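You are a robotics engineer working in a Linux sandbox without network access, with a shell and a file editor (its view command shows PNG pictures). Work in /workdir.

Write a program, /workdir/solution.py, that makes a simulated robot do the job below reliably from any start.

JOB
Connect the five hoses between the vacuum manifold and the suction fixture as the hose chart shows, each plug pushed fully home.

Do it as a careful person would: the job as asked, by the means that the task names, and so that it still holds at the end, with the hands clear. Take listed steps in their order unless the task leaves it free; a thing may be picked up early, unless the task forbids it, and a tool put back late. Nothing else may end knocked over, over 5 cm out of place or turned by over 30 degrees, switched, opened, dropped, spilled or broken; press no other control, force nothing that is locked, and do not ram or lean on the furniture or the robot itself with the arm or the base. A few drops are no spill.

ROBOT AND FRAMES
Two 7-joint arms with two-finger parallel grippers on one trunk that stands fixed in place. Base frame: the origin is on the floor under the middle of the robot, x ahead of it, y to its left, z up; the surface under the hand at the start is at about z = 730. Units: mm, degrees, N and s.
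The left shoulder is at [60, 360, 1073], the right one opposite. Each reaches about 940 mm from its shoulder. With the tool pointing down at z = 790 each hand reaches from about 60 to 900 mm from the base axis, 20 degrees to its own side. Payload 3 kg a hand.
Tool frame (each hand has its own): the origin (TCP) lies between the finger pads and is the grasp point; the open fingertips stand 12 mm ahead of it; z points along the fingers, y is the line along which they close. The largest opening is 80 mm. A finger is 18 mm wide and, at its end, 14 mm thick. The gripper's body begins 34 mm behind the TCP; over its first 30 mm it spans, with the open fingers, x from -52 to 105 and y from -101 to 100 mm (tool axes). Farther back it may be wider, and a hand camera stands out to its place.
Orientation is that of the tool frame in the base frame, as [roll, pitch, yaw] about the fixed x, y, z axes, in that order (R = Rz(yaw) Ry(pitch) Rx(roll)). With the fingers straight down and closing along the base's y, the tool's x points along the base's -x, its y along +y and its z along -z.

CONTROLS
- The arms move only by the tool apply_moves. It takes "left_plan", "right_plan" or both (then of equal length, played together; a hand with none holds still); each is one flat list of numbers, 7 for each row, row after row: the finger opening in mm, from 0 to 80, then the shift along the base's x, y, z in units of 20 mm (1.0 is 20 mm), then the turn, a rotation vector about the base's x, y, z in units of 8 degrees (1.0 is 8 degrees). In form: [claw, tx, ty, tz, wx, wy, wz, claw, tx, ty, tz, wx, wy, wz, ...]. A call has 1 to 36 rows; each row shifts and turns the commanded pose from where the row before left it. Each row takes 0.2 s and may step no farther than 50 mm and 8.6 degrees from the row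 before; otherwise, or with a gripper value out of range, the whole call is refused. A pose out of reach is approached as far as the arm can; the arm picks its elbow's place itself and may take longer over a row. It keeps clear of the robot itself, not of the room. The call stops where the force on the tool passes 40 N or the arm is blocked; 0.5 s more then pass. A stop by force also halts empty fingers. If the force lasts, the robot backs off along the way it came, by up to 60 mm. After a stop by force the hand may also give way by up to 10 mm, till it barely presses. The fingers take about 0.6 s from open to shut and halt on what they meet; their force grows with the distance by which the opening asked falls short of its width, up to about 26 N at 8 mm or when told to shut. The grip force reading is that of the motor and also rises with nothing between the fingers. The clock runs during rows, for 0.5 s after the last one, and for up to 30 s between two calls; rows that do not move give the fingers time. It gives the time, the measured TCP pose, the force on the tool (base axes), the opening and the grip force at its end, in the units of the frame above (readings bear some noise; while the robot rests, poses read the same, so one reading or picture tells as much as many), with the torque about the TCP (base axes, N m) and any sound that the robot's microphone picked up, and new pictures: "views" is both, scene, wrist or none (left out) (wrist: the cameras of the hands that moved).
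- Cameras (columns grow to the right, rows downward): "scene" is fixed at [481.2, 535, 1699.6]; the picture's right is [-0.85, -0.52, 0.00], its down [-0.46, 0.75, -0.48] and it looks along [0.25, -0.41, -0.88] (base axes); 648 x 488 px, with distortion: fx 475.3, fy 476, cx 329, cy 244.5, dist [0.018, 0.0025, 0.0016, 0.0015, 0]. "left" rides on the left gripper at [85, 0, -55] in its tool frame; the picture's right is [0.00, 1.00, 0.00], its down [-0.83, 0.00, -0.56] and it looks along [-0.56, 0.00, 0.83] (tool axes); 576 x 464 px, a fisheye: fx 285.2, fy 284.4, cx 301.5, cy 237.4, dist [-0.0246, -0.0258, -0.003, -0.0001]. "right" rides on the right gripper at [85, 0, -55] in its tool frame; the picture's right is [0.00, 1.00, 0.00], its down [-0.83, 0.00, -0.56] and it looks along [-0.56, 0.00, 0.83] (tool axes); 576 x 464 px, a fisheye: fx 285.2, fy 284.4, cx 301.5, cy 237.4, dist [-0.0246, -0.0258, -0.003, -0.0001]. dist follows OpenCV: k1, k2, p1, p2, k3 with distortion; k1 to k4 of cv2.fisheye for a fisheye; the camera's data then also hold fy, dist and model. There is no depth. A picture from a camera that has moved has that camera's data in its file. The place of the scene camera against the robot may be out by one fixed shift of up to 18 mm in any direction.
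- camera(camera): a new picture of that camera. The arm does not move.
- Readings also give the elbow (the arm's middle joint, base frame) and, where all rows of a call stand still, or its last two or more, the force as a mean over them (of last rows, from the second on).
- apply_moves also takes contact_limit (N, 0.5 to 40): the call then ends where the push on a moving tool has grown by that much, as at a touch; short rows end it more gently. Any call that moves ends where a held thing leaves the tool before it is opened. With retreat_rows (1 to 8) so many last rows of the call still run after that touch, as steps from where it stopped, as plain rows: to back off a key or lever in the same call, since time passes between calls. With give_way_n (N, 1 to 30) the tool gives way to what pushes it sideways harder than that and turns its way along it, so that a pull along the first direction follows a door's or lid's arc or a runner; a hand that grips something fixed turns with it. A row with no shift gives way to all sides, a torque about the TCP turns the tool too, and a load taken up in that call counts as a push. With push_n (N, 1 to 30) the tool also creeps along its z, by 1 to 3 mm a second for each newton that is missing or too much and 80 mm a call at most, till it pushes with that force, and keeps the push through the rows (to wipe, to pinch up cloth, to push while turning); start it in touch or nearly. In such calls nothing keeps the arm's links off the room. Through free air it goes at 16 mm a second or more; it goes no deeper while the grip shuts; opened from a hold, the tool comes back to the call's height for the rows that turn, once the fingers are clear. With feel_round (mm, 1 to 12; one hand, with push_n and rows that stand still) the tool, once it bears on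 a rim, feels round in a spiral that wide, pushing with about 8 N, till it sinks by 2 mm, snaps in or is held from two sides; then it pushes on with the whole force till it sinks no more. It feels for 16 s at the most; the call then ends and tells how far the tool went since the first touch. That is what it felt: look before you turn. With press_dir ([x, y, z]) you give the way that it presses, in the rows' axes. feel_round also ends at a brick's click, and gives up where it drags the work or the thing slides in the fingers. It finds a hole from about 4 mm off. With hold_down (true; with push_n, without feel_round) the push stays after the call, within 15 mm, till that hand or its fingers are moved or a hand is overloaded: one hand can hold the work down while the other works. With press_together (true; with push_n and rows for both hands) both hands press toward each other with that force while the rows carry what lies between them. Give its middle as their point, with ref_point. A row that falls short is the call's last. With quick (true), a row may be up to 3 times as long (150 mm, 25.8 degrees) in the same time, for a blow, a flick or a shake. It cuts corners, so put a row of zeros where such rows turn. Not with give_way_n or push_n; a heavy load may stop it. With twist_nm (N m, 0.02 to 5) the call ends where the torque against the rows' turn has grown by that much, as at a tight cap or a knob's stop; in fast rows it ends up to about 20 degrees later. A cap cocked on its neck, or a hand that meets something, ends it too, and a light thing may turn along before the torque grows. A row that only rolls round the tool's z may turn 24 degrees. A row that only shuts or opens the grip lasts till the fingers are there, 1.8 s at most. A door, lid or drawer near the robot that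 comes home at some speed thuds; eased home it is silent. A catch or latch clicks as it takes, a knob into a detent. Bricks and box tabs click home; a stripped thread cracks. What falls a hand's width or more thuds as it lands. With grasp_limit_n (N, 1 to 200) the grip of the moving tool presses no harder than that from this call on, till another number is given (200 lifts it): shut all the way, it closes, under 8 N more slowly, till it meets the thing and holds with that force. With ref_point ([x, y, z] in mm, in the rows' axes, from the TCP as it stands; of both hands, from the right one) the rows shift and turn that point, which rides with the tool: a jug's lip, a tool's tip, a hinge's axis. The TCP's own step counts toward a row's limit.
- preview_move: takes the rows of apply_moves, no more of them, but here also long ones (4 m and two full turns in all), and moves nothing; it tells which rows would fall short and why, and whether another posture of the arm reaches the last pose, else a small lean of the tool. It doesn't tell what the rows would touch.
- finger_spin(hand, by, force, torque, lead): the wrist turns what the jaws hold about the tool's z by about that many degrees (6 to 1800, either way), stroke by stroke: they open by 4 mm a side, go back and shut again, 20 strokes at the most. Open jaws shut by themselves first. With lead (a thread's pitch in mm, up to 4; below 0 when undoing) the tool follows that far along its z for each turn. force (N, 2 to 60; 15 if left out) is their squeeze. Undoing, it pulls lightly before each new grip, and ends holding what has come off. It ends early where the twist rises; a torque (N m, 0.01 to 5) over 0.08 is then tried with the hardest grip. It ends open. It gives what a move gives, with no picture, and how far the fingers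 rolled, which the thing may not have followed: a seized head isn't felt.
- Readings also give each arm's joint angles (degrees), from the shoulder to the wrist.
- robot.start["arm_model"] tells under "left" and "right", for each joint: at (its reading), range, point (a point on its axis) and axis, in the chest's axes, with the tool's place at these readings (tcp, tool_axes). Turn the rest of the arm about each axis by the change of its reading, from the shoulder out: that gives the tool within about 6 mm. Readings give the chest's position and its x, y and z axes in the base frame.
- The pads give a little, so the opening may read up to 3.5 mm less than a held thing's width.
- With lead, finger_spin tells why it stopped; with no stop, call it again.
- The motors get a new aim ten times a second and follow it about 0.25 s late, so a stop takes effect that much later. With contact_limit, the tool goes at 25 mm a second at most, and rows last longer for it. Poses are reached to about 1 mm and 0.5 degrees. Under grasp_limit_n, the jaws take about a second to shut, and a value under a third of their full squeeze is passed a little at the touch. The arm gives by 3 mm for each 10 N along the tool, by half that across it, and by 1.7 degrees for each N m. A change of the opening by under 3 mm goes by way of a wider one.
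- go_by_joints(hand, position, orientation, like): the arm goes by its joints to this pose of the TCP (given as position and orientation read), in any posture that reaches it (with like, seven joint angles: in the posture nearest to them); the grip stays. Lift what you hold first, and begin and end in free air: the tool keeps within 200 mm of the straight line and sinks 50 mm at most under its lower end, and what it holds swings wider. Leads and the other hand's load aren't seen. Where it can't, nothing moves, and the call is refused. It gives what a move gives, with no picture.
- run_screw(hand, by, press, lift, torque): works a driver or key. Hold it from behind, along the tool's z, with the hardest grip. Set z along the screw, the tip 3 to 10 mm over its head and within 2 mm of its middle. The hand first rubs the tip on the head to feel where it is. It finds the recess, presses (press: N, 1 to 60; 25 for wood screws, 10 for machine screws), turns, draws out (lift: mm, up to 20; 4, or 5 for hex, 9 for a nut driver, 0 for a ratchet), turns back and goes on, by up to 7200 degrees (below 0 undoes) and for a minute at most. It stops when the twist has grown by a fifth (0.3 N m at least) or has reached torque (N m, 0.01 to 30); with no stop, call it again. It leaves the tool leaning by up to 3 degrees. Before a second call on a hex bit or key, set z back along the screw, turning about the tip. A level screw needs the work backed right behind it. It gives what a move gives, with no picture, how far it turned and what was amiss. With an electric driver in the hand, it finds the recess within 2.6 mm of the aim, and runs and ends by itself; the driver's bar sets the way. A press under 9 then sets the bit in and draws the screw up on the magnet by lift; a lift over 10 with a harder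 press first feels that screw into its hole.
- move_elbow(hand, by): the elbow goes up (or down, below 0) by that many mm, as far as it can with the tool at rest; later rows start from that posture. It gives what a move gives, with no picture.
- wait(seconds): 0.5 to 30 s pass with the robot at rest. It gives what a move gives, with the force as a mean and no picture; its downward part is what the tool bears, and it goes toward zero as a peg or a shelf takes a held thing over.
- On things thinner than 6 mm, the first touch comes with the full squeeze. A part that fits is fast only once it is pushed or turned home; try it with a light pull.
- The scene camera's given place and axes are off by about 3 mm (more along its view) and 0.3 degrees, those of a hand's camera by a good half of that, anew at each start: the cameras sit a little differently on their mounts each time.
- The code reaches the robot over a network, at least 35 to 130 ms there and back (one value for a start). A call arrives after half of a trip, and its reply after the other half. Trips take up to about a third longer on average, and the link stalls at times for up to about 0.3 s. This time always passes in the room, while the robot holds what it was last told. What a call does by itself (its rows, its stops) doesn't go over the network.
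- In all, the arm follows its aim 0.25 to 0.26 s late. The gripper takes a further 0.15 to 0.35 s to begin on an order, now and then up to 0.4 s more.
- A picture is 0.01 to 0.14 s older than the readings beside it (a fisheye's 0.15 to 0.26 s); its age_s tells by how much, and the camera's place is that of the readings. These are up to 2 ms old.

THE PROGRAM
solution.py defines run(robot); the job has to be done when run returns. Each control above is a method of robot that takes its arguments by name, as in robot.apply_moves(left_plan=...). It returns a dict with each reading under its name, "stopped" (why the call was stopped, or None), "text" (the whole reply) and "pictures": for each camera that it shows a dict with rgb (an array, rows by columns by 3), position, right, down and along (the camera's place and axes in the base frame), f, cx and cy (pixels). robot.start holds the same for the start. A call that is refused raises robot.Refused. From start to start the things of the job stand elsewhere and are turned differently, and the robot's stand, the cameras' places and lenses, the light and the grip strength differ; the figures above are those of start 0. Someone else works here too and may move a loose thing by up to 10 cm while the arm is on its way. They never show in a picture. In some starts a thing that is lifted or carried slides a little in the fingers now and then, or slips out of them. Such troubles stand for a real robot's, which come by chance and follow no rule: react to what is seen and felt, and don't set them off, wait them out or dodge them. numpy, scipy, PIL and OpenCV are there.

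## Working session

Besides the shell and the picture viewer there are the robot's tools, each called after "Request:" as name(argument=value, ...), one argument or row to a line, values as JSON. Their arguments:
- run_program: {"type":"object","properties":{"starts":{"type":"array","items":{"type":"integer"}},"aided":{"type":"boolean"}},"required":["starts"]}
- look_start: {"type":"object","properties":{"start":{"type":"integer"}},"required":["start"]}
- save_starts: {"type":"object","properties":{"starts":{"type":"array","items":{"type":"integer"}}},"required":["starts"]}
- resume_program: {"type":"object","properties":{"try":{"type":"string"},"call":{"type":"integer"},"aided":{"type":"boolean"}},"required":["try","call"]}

Start 0 reads:
t: 0.0
left_position: [542.9, 239.3, 1039.3]
left_orientation: [180.0, 0.0, 180.0]
left_force: [0.1, -0.8, 0.8]
left_moment: [-0.04, 0.01, 0.02]
left_opening: 80.1
left_grasp_force: 0.0
left_joint angles: [7.3, -6.4, 6.6, 130.9, 0.9, 55.4, 13.3]
left_elbow: [104.9, 345.8, 1396.0]
right_position: [614.0, -267.1, 1136.1]
right_orientation: [-180.0, 0.0, 180.0]
right_force: [-0.4, 0.0, 0.3]
right_moment: [-0.03, 0.04, -0.03]
right_opening: 80.2
right_grasp_force: 0.1
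right_joint angles: [5.2, 0.2, 4.3, 108.6, 0.0, 71.2, 9.6]
right_elbow: [143.4, -350.5, 1386.0]
chest position: [0.1, 0.0, 1073.0]
chest axes: [[1.0, -0.0002, 0.0], [0.0002, 1.0, 0.0], [0.0, 0.0, 1.0]]
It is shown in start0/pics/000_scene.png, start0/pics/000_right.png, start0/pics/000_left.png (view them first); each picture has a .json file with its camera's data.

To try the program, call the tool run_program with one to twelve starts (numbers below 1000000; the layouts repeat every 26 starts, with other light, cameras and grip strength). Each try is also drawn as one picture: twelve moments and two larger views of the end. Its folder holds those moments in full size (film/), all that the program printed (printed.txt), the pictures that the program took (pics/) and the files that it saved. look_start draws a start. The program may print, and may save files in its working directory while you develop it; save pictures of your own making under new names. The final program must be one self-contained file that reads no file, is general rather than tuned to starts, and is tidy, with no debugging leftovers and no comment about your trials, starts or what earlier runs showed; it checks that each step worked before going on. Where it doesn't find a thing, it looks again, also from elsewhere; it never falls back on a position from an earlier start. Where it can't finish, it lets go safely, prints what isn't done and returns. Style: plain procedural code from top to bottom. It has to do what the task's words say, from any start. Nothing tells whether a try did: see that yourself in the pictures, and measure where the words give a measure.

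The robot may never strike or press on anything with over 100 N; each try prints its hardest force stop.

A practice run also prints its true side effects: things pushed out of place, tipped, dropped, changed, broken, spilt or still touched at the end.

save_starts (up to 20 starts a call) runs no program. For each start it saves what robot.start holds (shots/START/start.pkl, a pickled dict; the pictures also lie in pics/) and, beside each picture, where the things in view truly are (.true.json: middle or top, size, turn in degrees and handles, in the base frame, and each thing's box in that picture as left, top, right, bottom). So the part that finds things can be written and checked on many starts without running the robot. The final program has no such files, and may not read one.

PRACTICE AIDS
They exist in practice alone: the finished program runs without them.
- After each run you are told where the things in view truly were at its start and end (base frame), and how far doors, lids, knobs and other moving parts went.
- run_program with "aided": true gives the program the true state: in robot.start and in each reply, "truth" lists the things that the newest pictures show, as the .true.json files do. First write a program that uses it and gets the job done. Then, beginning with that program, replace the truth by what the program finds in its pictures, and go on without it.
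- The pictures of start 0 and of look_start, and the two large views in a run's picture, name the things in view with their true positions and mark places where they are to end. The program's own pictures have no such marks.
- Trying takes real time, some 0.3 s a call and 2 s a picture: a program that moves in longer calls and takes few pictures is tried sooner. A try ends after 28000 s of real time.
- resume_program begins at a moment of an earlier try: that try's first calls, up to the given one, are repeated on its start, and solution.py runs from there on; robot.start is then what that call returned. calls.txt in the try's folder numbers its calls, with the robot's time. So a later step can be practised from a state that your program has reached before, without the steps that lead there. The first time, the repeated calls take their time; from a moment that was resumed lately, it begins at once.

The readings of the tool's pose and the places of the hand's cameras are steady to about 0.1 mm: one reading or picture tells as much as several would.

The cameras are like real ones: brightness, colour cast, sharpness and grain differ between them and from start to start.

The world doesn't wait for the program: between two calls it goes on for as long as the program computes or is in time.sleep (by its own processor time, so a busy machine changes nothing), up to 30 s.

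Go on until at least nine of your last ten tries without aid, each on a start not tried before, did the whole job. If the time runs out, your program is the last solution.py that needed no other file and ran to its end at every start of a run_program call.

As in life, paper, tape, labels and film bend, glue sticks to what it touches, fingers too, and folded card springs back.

```bash
cd /workdir; ls -laR . | head -50; cat start0/pics/*.json; nproc; free -g; python3 -c "import cv2, numpy, scipy; print(cv2.__version__, numpy.__version__, scipy.__version__)"
```

```text
.:
total 16
drwxr-xr-x  4 agent agent 4096 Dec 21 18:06 .
drwxr-xr-x 22 root  root  4096 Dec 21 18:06 ..
drwxr-xr-x  2 agent agent 4096 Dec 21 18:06 pics
drwxr-xr-x  3 agent agent 4096 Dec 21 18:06 start0

./pics:
total 8
drwxr-xr-x 2 agent agent 4096 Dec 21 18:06 .
drwxr-xr-x 4 agent agent 4096 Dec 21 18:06 ..

./start0:
total 12
drwxr-xr-x 3 agent agent 4096 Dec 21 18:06 .
drwxr-xr-x 4 agent agent 4096 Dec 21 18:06 ..
drwxr-xr-x 2 agent agent 4096 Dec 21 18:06 pics

./start0/pics:
total 1080
drwxr-xr-x 2 agent agent   4096 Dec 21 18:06 .
drwxr-xr-x 3 agent agent   4096 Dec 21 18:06 ..
-rw-r--r-- 1 agent agent    271 Jan  1  1970 000_left.json
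-rw-r--r-- 1 agent agent 318596 Jan  1  1970 000_left.png
-rw-r--r-- 1 agent agent    270 Jan  1  1970 000_right.json
-rw-r--r-- 1 agent agent 327224 Jan  1  1970 000_right.png
-rw-r--r-- 1 agent agent    272 Jan  1  1970 000_scene.json
-rw-r--r-- 1 agent agent 436121 Jan  1  1970 000_scene.png
{"position": [457.3, 238.9, 1094.4], "right": [0.0008, 1.0, 0.0009], "down": [0.8259, -0.0011, 0.5639], "along": [0.5639, 0.0003, -0.8259], "f": 285.2, "cx": 301.5, "cy": 237.4, "fy": 284.4, "dist": [-0.0246, -0.0258, -0.003, -0.0001], "model": "fisheye", "age_s": 0.215}{"position": [528.8, -267.1, 1191.7], "right": [0.001, 1.0, 0.0013], "down": [0.8259, -0.0015, 0.5638], "along": [0.5638, 0.0005, -0.8259], "f": 285.2, "cx": 301.5, "cy": 237.4, "fy": 284.4, "dist": [-0.0246, -0.0258, -0.003, -0.0001], "model": "fisheye", "age_s": 0.21}{"position": [481.2, 535.0, 1699.6], "right": [-0.8542, -0.5199, 0.0], "down": [-0.4569, 0.7508, -0.4771], "along": [0.248, -0.4075, -0.8789], "f": 475.3, "cx": 329.0, "cy": 244.5, "fy": 476.0, "dist": [0.018, 0.0025, 0.0016, 0.0015, 0], "model": "radial", "age_s": 0.069}2
               total        used        free      shared  buff/cache   available
Mem:               3           0           3           0           0           3
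Swap:              0           0           0
4.12.0 2.3.5 1.16.1
```

View /workdir/start0/pics/000_scene.png

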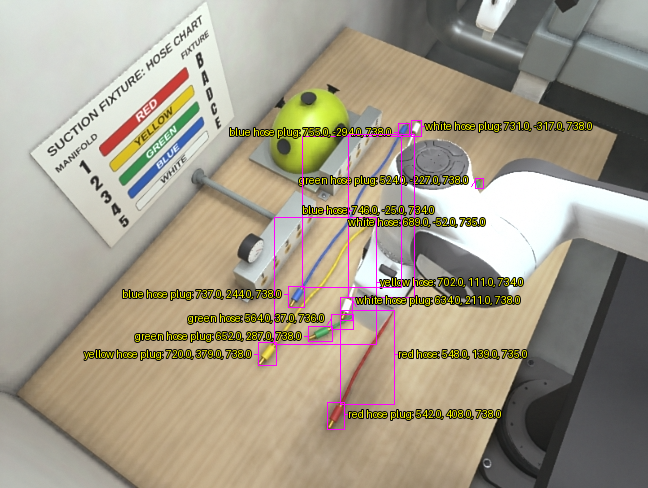

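View /workdir/start0/pics/000_left.png

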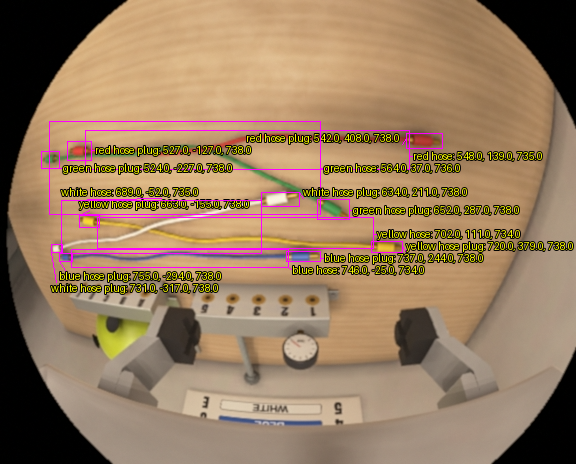

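View /workdir/start0/pics/000_right.png

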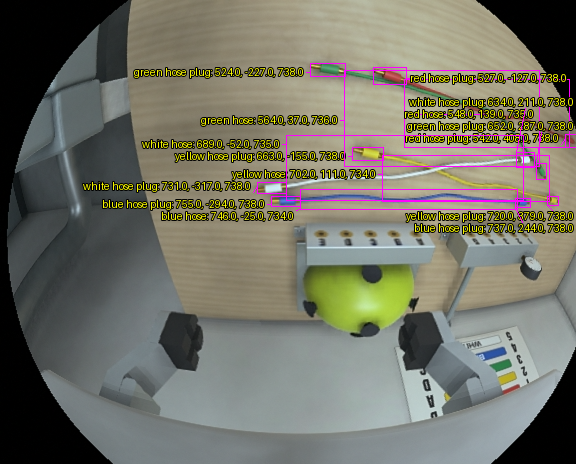

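Request:
save_starts(
  starts=[0,1,2,3,4,5,6,7,8,9,10,11,12],
)

```text
shots/0: start.pkl, pics/000_scene.true.json, pics/000_right.true.json, pics/000_left.true.json
shots/1: start.pkl, pics/000_scene.true.json, pics/000_right.true.json, pics/000_left.true.json
shots/2: start.pkl, pics/000_scene.true.json, pics/000_right.true.json, pics/000_left.true.json
shots/3: start.pkl, pics/000_scene.true.json, pics/000_right.true.json, pics/000_left.true.json
shots/4: start.pkl, pics/000_scene.true.json, pics/000_right.true.json, pics/000_left.true.json
shots/5: start.pkl, pics/000_scene.true.json, pics/000_right.true.json, pics/000_left.true.json
shots/6: start.pkl, pics/000_scene.true.json, pics/000_right.true.json, pics/000_left.true.json
shots/7: start.pkl, pics/000_scene.true.json, pics/000_right.true.json, pics/000_left.true.json
shots/8: start.pkl, pics/000_scene.true.json, pics/000_right.true.json, pics/000_left.true.json
shots/9: start.pkl, pics/000_scene.true.json, pics/000_right.true.json, pics/000_left.true.json
shots/10: start.pkl, pics/000_scene.true.json, pics/000_right.true.json, pics/000_left.true.json
shots/11: start.pkl, pics/000_scene.true.json, pics/000_right.true.json, pics/000_left.true.json
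shots/12: start.pkl, pics/000_scene.true.json, pics/000_right.true.json, pics/000_left.true.json
```

```bash
cd /workdir; ls -R shots/0; cat shots/0/pics/000_scene.true.json; echo; cat shots/0/pics/000_right.true.json; echo; python3 -c "
import pickle
s=pickle.load(open('shots/0/start.pkl','rb'))
for k,v in s.items():
    if k!='pictures': print(k, v)
for k,v in s['pictures'].items():
    print(k,{a:(b if a!='rgb' else b.shape) for a,b in v.items()})
"
```

```text
shots/0:
pics
start.pkl

shots/0/pics:
000_left.json
000_left.png
000_left.true.json
000_right.json
000_right.png
000_right.true.json
000_scene.json
000_scene.png
000_scene.true.json
{"time_s": 0.0, "things": [{"name": "red hose", "centre": [548.0, 139.0, 735.0], "corners": [[531.0, -104.0, 738.0], [543.0, 384.0, 738.0], [543.0, 384.0, 738.0], [531.0, -104.0, 738.0]], "top_z": 739.0, "box": [340, 310, 394, 404]}, {"name": "red hose plug", "centre": [542.0, 408.0, 738.0], "size": [16.0, 16.0, 52.0], "yaw": 2.0, "tilt": 90, "foot_top_z": [727.0, 749.0], "box": [327, 402, 344, 429]}, {"name": "red hose plug", "centre": [527.0, -127.0, 738.0], "size": [16.0, 16.0, 52.0], "yaw": 169.0, "tilt": 90, "foot_top_z": [727.0, 749.0]}, {"name": "yellow hose", "centre": [702.0, 111.0, 734.0], "corners": [[719.0, 355.0, 738.0], [719.0, 355.0, 738.0], [668.0, -131.0, 738.0], [668.0, -131.0, 738.0]], "top_z": 738.0, "box": [274, 217, 376, 344]}, {"name": "yellow hose plug", "centre": [720.0, 379.0, 738.0], "size": [16.0, 16.0, 52.0], "yaw": -1.0, "tilt": 90, "foot_top_z": [730.0, 746.0], "box": [258, 342, 276, 365]}, {"name": "yellow hose plug", "centre": [663.0, -155.0, 738.0], "size": [16.0, 16.0, 52.0], "yaw": 166.0, "tilt": 90, "foot_top_z": [730.0, 746.0]}, {"name": "green hose", "centre": [564.0, 37.0, 736.0], "corners":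 [[639.0, 266.0, 738.0], [639.0, 266.0, 738.0], [528.0, -203.0, 738.0], [528.0, -203.0, 738.0]], "top_z": 740.0, "box": [331, 314, 353, 329]}, {"name": "green hose plug", "centre": [652.0, 287.0, 738.0], "size": [16.0, 16.0, 52.0], "yaw": -32.0, "tilt": 90, "foot_top_z": [727.0, 749.0], "box": [308, 326, 332, 341]}, {"name": "green hose plug", "centre": [524.0, -227.0, 738.0], "size": [16.0, 16.0, 52.0], "yaw": 171.0, "tilt": 90, "foot_top_z": [727.0, 749.0], "box": [475, 178, 483, 188]}, {"name": "blue hose", "centre": [746.0, -25.0, 734.0], "corners": [[755.0, -270.0, 738.0], [738.0, 220.0, 738.0], [738.0, 220.0, 738.0], [755.0, -270.0, 738.0]], "top_z": 738.0, "box": [302, 136, 401, 287]}, {"name": "blue hose plug", "centre": [737.0, 244.0, 738.0], "size": [16.0, 16.0, 52.0], "yaw": 17.0, "tilt": 90, "foot_top_z": [730.0, 746.0], "box": [288, 286, 304, 307]}, {"name": "blue hose plug", "centre": [755.0, -294.0, 738.0], "size": [16.0, 16.0, 52.0], "yaw": 14.0, "tilt": 90, "foot_top_z": [730.0, 746.0], "box": [398, 123, 409, 136]}, {"name": "white hose", "centre": [689.0, -52.0, 735.0], "corners": [[728.0, -294.0, 738.0], [639.0, 188.0, 738.0], [639.0, 188.0, 738.0], [728.0, -294.0, 738.0]], "top_z": 739.0, "box": [348, 134, 414, 297]}, {"name": "white hose plug", "centre": [634.0, 211.0, 738.0], "size": [16.0, 16.0, 52.0], "yaw": -169.0, "tilt": 90, "foot_top_z": [729.0, 747.0], "box": [340, 297, 352, 320]}, {"name": "white hose plug", "centre": [731.0, -317.0, 738.0], "size": [16.0, 16.0, 52.0], "yaw": 8.0, "tilt": 90, "foot_top_z": [729.0, 747.0], "box": [411, 120, 421, 136]}]}
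{"time_s": 0.0, "things": [{"name": "red hose", "centre": [548.0, 139.0, 735.0], "corners": [[531.0, -104.0, 738.0], [543.0, 384.0, 738.0], [543.0, 384.0, 738.0], [531.0, -104.0, 738.0]], "top_z": 739.0, "box": [404, 79, 569, 147]}, {"name": "red hose plug", "centre": [542.0, 408.0, 738.0], "size": [16.0, 16.0, 52.0], "yaw": 2.0, "tilt": 90, "foot_top_z": [727.0, 749.0], "box": [565, 134, 576, 147]}, {"name": "red hose plug", "centre": [527.0, -127.0, 738.0], "size": [16.0, 16.0, 52.0], "yaw": 169.0, "tilt": 90, "foot_top_z": [727.0, 749.0], "box": [373, 67, 406, 84]}, {"name": "yellow hose", "centre": [702.0, 111.0, 734.0], "corners": [[719.0, 355.0, 738.0], [719.0, 355.0, 738.0], [668.0, -131.0, 738.0], [668.0, -131.0, 738.0]], "top_z": 738.0, "box": [382, 155, 549, 201]}, {"name": "yellow hose plug", "centre": [720.0, 379.0, 738.0], "size": [16.0, 16.0, 52.0], "yaw": -1.0, "tilt": 90, "foot_top_z": [730.0, 746.0], "box": [547, 196, 558, 205]}, {"name": "yellow hose plug", "centre": [663.0, -155.0, 738.0], "size": [16.0, 16.0, 52.0], "yaw": 166.0, "tilt": 90, "foot_top_z": [730.0, 746.0], "box": [352, 147, 383, 160]}, {"name": "green hose", "centre": [564.0, 37.0, 736.0], "corners": [[639.0, 266.0, 738.0], [639.0, 266.0, 738.0], [528.0, -203.0, 738.0], [528.0, -203.0, 738.0]], "top_z": 740.0, "box": [344, 70, 539, 166]}, {"name": "green hose plug", "centre": [652.0, 287.0, 738.0], "size": [16.0, 16.0, 52.0], "yaw": -32.0, "tilt": 90, "foot_top_z": [727.0, 749.0], "box": [536, 163, 546, 179]}, {"name": "green hose plug", "centre": [524.0, -227.0, 738.0], "size": [16.0, 16.0, 52.0], "yaw": 171.0, "tilt": 90, "foot_top_z": [727.0, 749.0], "box": [310, 63, 345, 76]}, {"name": "blue hose", "centre": [746.0, -25.0, 734.0], "corners": [[755.0, -270.0, 738.0], [738.0, 220.0, 738.0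], [738.0, 220.0, 738.0], [755.0, -270.0, 738.0]], "top_z": 738.0, "box": [300, 189, 517, 209]}, {"name": "blue hose plug", "centre": [737.0, 244.0, 738.0], "size": [16.0, 16.0, 52.0], "yaw": 17.0, "tilt": 90, "foot_top_z": [730.0, 746.0], "box": [515, 198, 530, 207]}, {"name": "blue hose plug", "centre": [755.0, -294.0, 738.0], "size": [16.0, 16.0, 52.0], "yaw": 14.0, "tilt": 90, "foot_top_z": [730.0, 746.0], "box": [271, 196, 300, 206]}, {"name": "white hose", "centre": [689.0, -52.0, 735.0], "corners": [[728.0, -294.0, 738.0], [639.0, 188.0, 738.0], [639.0, 188.0, 738.0], [728.0, -294.0, 738.0]], "top_z": 739.0, "box": [286, 135, 523, 200]}, {"name": "white hose plug", "centre": [634.0, 211.0, 738.0], "size": [16.0, 16.0, 52.0], "yaw": -169.0, "tilt": 90, "foot_top_z": [729.0, 747.0], "box": [516, 152, 534, 167]}, {"name": "white hose plug", "centre": [731.0, -317.0, 738.0], "size": [16.0, 16.0, 52.0], "yaw": 8.0, "tilt": 90, "foot_top_z": [729.0, 747.0], "box": [257, 182, 286, 193]}]}
stopped None
text t: 0.0
left_position: [542.9, 239.3, 1039.3]
left_orientation: [180.0, 0.0, 180.0]
left_force: [0.1, -0.8, 0.8]
left_moment: [-0.04, 0.01, 0.02]
left_opening: 80.1
left_grasp_force: 0.0
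left_joint angles: [7.3, -6.4, 6.6, 130.9, 0.9, 55.4, 13.3]
left_elbow: [104.9, 345.8, 1396.0]
right_position: [614.0, -267.1, 1136.1]
right_orientation: [-180.0, 0.0, 180.0]
right_force: [-0.4, 0.0, 0.3]
right_moment: [-0.03, 0.04, -0.03]
right_opening: 80.2
right_grasp_force: 0.1
right_joint angles: [5.2, 0.2, 4.3, 108.6, 0.0, 71.2, 9.6]
right_elbow: [143.4, -350.5, 1386.0]
chest position: [0.1, 0.0, 1073.0]
chest axes: [[1.0, -0.0002, 0.0], [0.0002, 1.0, 0.0], [0.0, 0.0, 1.0]]
t 0.0
left_position [542.9, 239.3, 1039.3]
left_orientation [180.0, 0.0, 180.0]
left_force [0.1, -0.8, 0.8]
left_moment [-0.04, 0.01, 0.02]
left_opening 80.1
left_grasp_force 0.0
left_joint angles [7.3, -6.4, 6.6, 130.9, 0.9, 55.4, 13.3]
left_elbow [104.9, 345.8, 1396.0]
right_position [614.0, -267.1, 1136.1]
right_orientation [-180.0, 0.0, 180.0]
right_force [-0.4, 0.0, 0.3]
right_moment [-0.03, 0.04, -0.03]
right_opening 80.2
right_grasp_force 0.1
right_joint angles [5.2, 0.2, 4.3, 108.6, 0.0, 71.2, 9.6]
right_elbow [143.4, -350.5, 1386.0]
chest position [0.1, 0.0, 1073.0]
chest axes [[1.0, -0.0002, 0.0], [0.0002, 1.0, 0.0], [0.0, 0.0, 1.0]]
arm_model {'left': {'at': [7.29, -6.42, 6.61, 130.94, 0.9, 55.44, 13.34], 'range': [[-164.0, 164.0], [-99.0, 99.0], [-164.0, 164.0], [6.0, 174.0], [-164.0, 164.0], [-33.0, 179.0], [-209.0, 119.0]], 'point': [[60.0, 360.0, 0.0], [60.0, 360.0, 0.0], [25.0, 364.5, 314.0], [104.5, 344.7, 323.2], [457.5, 259.6, 173.3], [457.5, 259.6, 173.3], [543.1, 239.3, 66.3]], 'axis': [[0.0, 0.0, -1.0], [0.1269, 0.9919, 0.0], [0.1109, -0.0142, -0.9937], [0.2395, 0.9708, 0.0129], [-0.8013, 0.1902, 0.5673], [0.2308, 0.973, -0.0001], [-0.0001, 0.0001, 1.0]], 'slides': [False, False, False, False, False, False, False], 'tcp': [543.1, 239.3, -33.7], 'tool_axes': [[-1.0, 0.0001,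 -0.0001], [0.0001, 1.0, -0.0001], [0.0001, -0.0001, -1.0]]}, 'right': {'at': [5.24, 0.23, 4.31, 108.56, -0.02, 71.22, 9.57], 'range': [[-164.0, 164.0], [-99.0, 99.0], [-164.0, 164.0], [6.0, 174.0], [-164.0, 164.0], [-33.0, 179.0], [-209.0, 119.0]], 'point': [[60.0, -360.0, 0.0], [60.0, -360.0, 0.0], [61.3, -359.9, 316.0], [142.6, -346.2, 315.7], [527.3, -281.5, 270.1], [527.3, -281.5, 270.1], [614.1, -266.9, 163.1]], 'axis': [[0.0, 0.0, 1.0], [-0.0913, 0.9958, 0.0], [0.004, 0.0004, 1.0], [-0.1658, 0.9862, 0.0003], [0.9336, 0.157, -0.322], [-0.1659, 0.9861, 0.0], [0.0, 0.0, -1.0]], 'slides': [False, False, False, False, False, False, False], 'tcp': [614.1, -266.9, 63.1], 'tool_axes': [[-1.0, 0.0003, 0.0], [0.0003, 1.0, 0.0], [0.0, 0.0, -1.0]]}}
scene {'position': array([ 481.2,  535. , 1699.6]), 'right': array([-0.8542, -0.5199,  0.    ]), 'down': array([-0.4569,  0.7508, -0.4771]), 'along': array([ 0.248 , -0.4075, -0.8789]), 'f': 475.3, 'cx': 329.0, 'cy': 244.5, 'fy': 476.0, 'dist': array([0.018 , 0.0025, 0.0016, 0.0015, 0.    ]), 'model': 'radial', 'age_s': 0.069, 'rgb': (488, 648, 3)}
right {'position': array([ 528.8, -267.1, 1191.7]), 'right': array([0.001 , 1.    , 0.0013]), 'down': array([ 0.8259, -0.0015,  0.5638]), 'along': array([ 5.638e-01,  5.000e-04, -8.259e-01]), 'f': 285.2, 'cx': 301.5, 'cy': 237.4, 'fy': 284.4, 'dist': array([-0.0246, -0.0258, -0.003 , -0.0001]), 'model': 'fisheye', 'age_s': 0.21, 'rgb': (464, 576, 3)}
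left {'position': array([ 457.3,  238.9, 1094.4]), 'right': array([8.e-04, 1.e+00, 9.e-04]), 'down': array([ 0.8259, -0.0011,  0.5639]), 'along': array([ 5.639e-01,  3.000e-04, -8.259e-01]), 'f': 285.2, 'cx': 301.5, 'cy': 237.4, 'fy': 284.4, 'dist': array([-0.0246, -0.0258, -0.003 , -0.0001]), 'model': 'fisheye', 'age_s': 0.215, 'rgb': (464, 576, 3)}
```

Request:
save_starts(
  starts=[13,14,15,16,17,18,19,20,21,22,23,24,25],
)

```text
shots/13: start.pkl, pics/000_scene.true.json, pics/000_right.true.json, pics/000_left.true.json
shots/14: start.pkl, pics/000_scene.true.json, pics/000_right.true.json, pics/000_left.true.json
shots/15: start.pkl, pics/000_scene.true.json, pics/000_right.true.json, pics/000_left.true.json
shots/16: start.pkl, pics/000_scene.true.json, pics/000_right.true.json, pics/000_left.true.json
shots/17: start.pkl, pics/000_scene.true.json, pics/000_right.true.json, pics/000_left.true.json
shots/18: start.pkl, pics/000_scene.true.json, pics/000_right.true.json, pics/000_left.true.json
shots/19: start.pkl, pics/000_scene.true.json, pics/000_right.true.json, pics/000_left.true.json
shots/20: start.pkl, pics/000_scene.true.json, pics/000_right.true.json, pics/000_left.true.json
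shots/21: start.pkl, pics/000_scene.true.json, pics/000_right.true.json, pics/000_left.true.json
shots/22: start.pkl, pics/000_scene.true.json, pics/000_right.true.json, pics/000_left.true.json
shots/23: start.pkl, pics/000_scene.true.json, pics/000_right.true.json, pics/000_left.true.json
shots/24: start.pkl, pics/000_scene.true.json, pics/000_right.true.json, pics/000_left.true.json
shots/25: start.pkl, pics/000_scene.true.json, pics/000_right.true.json, pics/000_left.true.json
```

```bash
cd /workdir; mkdir -p v; cat > montage.py <<'E'
import sys, pickle, cv2, numpy as np
def mont(ims, cols, out, scale=1.0):
    h=max(i.shape[0] for i in ims); w=max(i.shape[1] for i in ims)
    rows=(len(ims)+cols-1)//cols
    M=np.zeros((rows*h,cols*w,3),np.uint8)
    for k,i in enumerate(ims):
        M[k//cols*h:k//cols*h+i.shape[0],k%cols*w:k%cols*w+i.shape[1]]=i
    if scale!=1: M=cv2.resize(M,None,fx=scale,fy=scale,interpolation=cv2.INTER_AREA if scale<1 else cv2.INTER_CUBIC)
    cv2.imwrite(out,M[:,:,::-1])
if __name__=='__main__':
    for g in range(3):
        ims=[]
        for s in range(g*9,min(26,g*9+9)):
            st=pickle.load(open(f'shots/{s}/start.pkl','rb'))
            im=st['pictures']['scene']['rgb'].copy()
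            cv2.putText(im,str(s),(5,25),0,1,(255,0,0),2)
            ims.append(im)
            print(s, st['left_position'],st['right_position'],st['left_orientation'],st['chest position'],st['pictures']['scene']['position'],st['pictures']['scene']['along'])
        mont(ims,3,f'v/scene{g}.png')
E
python3 montage.py
```

```text
0 [542.9, 239.3, 1039.3] [614.0, -267.1, 1136.1] [180.0, 0.0, 180.0] [0.1, 0.0, 1073.0] [ 481.2  535.  1699.6] [ 0.248  -0.4075 -0.8789]
1 [526.0, 210.6, 1110.6] [597.6, -210.3, 1103.8] [-180.0, 0.0, -180.0] [-0.1, -0.1, 1073.2] [ 519.   562.8 1691.3] [ 0.3346 -0.3943 -0.8559]
2 [506.9, 381.8, 1140.7] [408.6, -37.1, 1087.6] [-180.0, 0.0, 180.0] [0.1, 0.2, 1073.0] [ 573.6  657.1 1713.6] [ 0.2299 -0.4028 -0.886 ]
3 [551.6, 202.4, 1091.8] [582.2, -199.9, 1118.9] [-180.0, 0.0, 180.0] [0.0, 0.0, 1073.0] [ 685.4  137.5 1873.9] [ 0.0734 -0.0252 -0.997 ]
4 [453.3, 252.1, 1071.5] [554.9, -256.7, 1092.5] [-180.0, 0.0, 180.0] [-0.0, -0.0, 1072.9] [ 634.2  306.6 1823.3] [ 0.1098 -0.1887 -0.9759]
5 [497.6, 273.8, 1051.1] [474.5, -207.4, 1064.3] [-180.0, 0.0, 180.0] [0.1, 0.0, 1073.0] [ 611.3  330.7 1820.1] [ 0.1226 -0.1958 -0.973 ]
6 [527.9, 211.0, 1120.7] [649.6, -168.9, 1068.8] [-180.0, 0.0, -180.0] [-0.0, 0.1, 1072.9] [ 642.8  258.1 1856.6] [ 0.116  -0.1564 -0.9809]
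7 [522.9, 387.5, 1131.1] [633.9, -138.2, 1131.9] [-180.0, 0.0, -180.0] [0.1, 0.0, 1073.0] [ 362.5   57.3 1855.8] [ 0.2635  0.1598 -0.9513]
8 [490.1, 230.4, 1035.1] [619.0, -181.6, 1117.3] [180.0, 0.0, -180.0] [0.1, -0.1, 1073.0] [ 558.9  197.  1862.2] [ 0.1879 -0.0281 -0.9818]
9 [494.3, 316.0, 1066.1] [643.7, -215.4, 1111.3] [180.0, 0.0, -180.0] [0.1, 0.0, 1073.1] [ 535.4  118.3 1847.8] [ 0.143   0.0118 -0.9896]
10 [415.3, 364.0, 1099.2] [569.3, -129.8, 1111.5] [180.0, 0.0, 180.0] [-0.0, 0.1, 1073.1] [ 483.7  370.6 1841.9] [ 0.1953 -0.1891 -0.9623]
11 [538.3, 255.6, 1083.0] [621.3, -215.9, 1056.7] [180.0, 0.0, -180.0] [0.0, -0.0, 1073.0] [ 597.7  404.9 1796.5] [ 0.1216 -0.2488 -0.9609]
12 [643.4, 255.3, 1035.4] [600.1, -176.3, 1044.7] [-180.0, 0.0, 180.0] [0.1, -0.0, 1072.9] [ 644.1 -120.8 1897.3] [ 0.0866  0.184  -0.9791]
13 [494.2, 418.5, 1134.1] [645.1, -110.1, 1064.3] [-180.0, 0.0, -180.0] [0.0, -0.2, 1073.1] [ 549.2  210.2 1862.8] [ 0.1946 -0.0041 -0.9809]
14 [561.5, 306.7, 1042.7] [660.1, -167.5, 1051.5] [-180.0, 0.0, -180.0] [0.1, -0.1, 1073.0] [ 691.   452.6 1791.9] [ 0.0504 -0.2478 -0.9675]
15 [597.1, 232.0, 1074.7] [650.4, -175.9, 1044.7] [180.0, 0.0, -180.0] [0.1, -0.0, 1072.8] [ 662.1 -273.8 1810.4] [ 0.0565  0.334  -0.9409]
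16 [605.9, 332.4, 1100.8] [527.9, -221.6, 1119.2] [180.0, 0.0, 180.0] [-0.1, 0.1, 1072.9] [ 584.4  110.  1884.8] [ 0.2203  0.0023 -0.9754]
17 [599.7, 273.7, 1050.3] [611.7, -222.2, 1109.8] [180.0, 0.0, 180.0] [0.2, -0.2, 1072.9] [ 656.3  205.2 1849.4] [ 0.1406 -0.1241 -0.9823]
18 [466.1, 250.8, 1116.7] [489.7, -158.3, 1078.1] [180.0, 0.0, -180.0] [-0.0, -0.0, 1072.9] [  80.7  547.5 1523.1] [ 0.5631 -0.4935 -0.6629]
19 [460.9, 278.7, 1113.6] [639.6, -183.7, 1090.6] [180.0, 0.0, 180.0] [0.1, 0.1, 1072.8] [ 433.2  618.3 1677.8] [ 0.3743 -0.4091 -0.8322]
20 [475.4, 285.5, 1047.2] [600.3, -162.2, 1143.7] [180.0, 0.0, -180.0] [0.1, -0.1, 1073.0] [ 229.7  165.1 2145.9] [ 0.3104 -0.056  -0.949 ]
21 [528.8, 197.6, 1071.9] [621.8, -182.5, 1056.9] [-180.0, 0.0, 180.0] [0.1, 0.1, 1073.1] [ 665.9  371.2 1810.5] [ 0.1507 -0.2272 -0.9621]
22 [613.0, 328.5, 1128.9] [496.7, -133.0, 1134.6] [180.0, 0.0, -180.0] [0.1, 0.0, 1073.1] [ 607.6 -104.2 1870.3] [ 0.0802  0.1842 -0.9796]
23 [578.5, 330.8, 1122.5] [566.2, -98.7, 1051.4] [-179.9, 0.0, 179.9] [-0.2, -0.1, 1073.1] [ 590.5  182.1 1871.9] [ 0.083  -0.0114 -0.9965]
24 [569.0, 234.5, 1113.0] [598.4, -171.7, 1087.9] [180.0, 0.0, -180.0] [-0.1, -0.0, 1072.9] [ 205.7  519.4 1568.4] [ 0.5344 -0.4142 -0.7368]
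25 [523.5, 257.2, 1074.8] [512.8, -164.3, 1056.6] [180.0, 0.0, -180.0] [-0.1, -0.1, 1073.0] [ 625.6 -152.  1820.3] [ 0.1105  0.3132 -0.9432]
```

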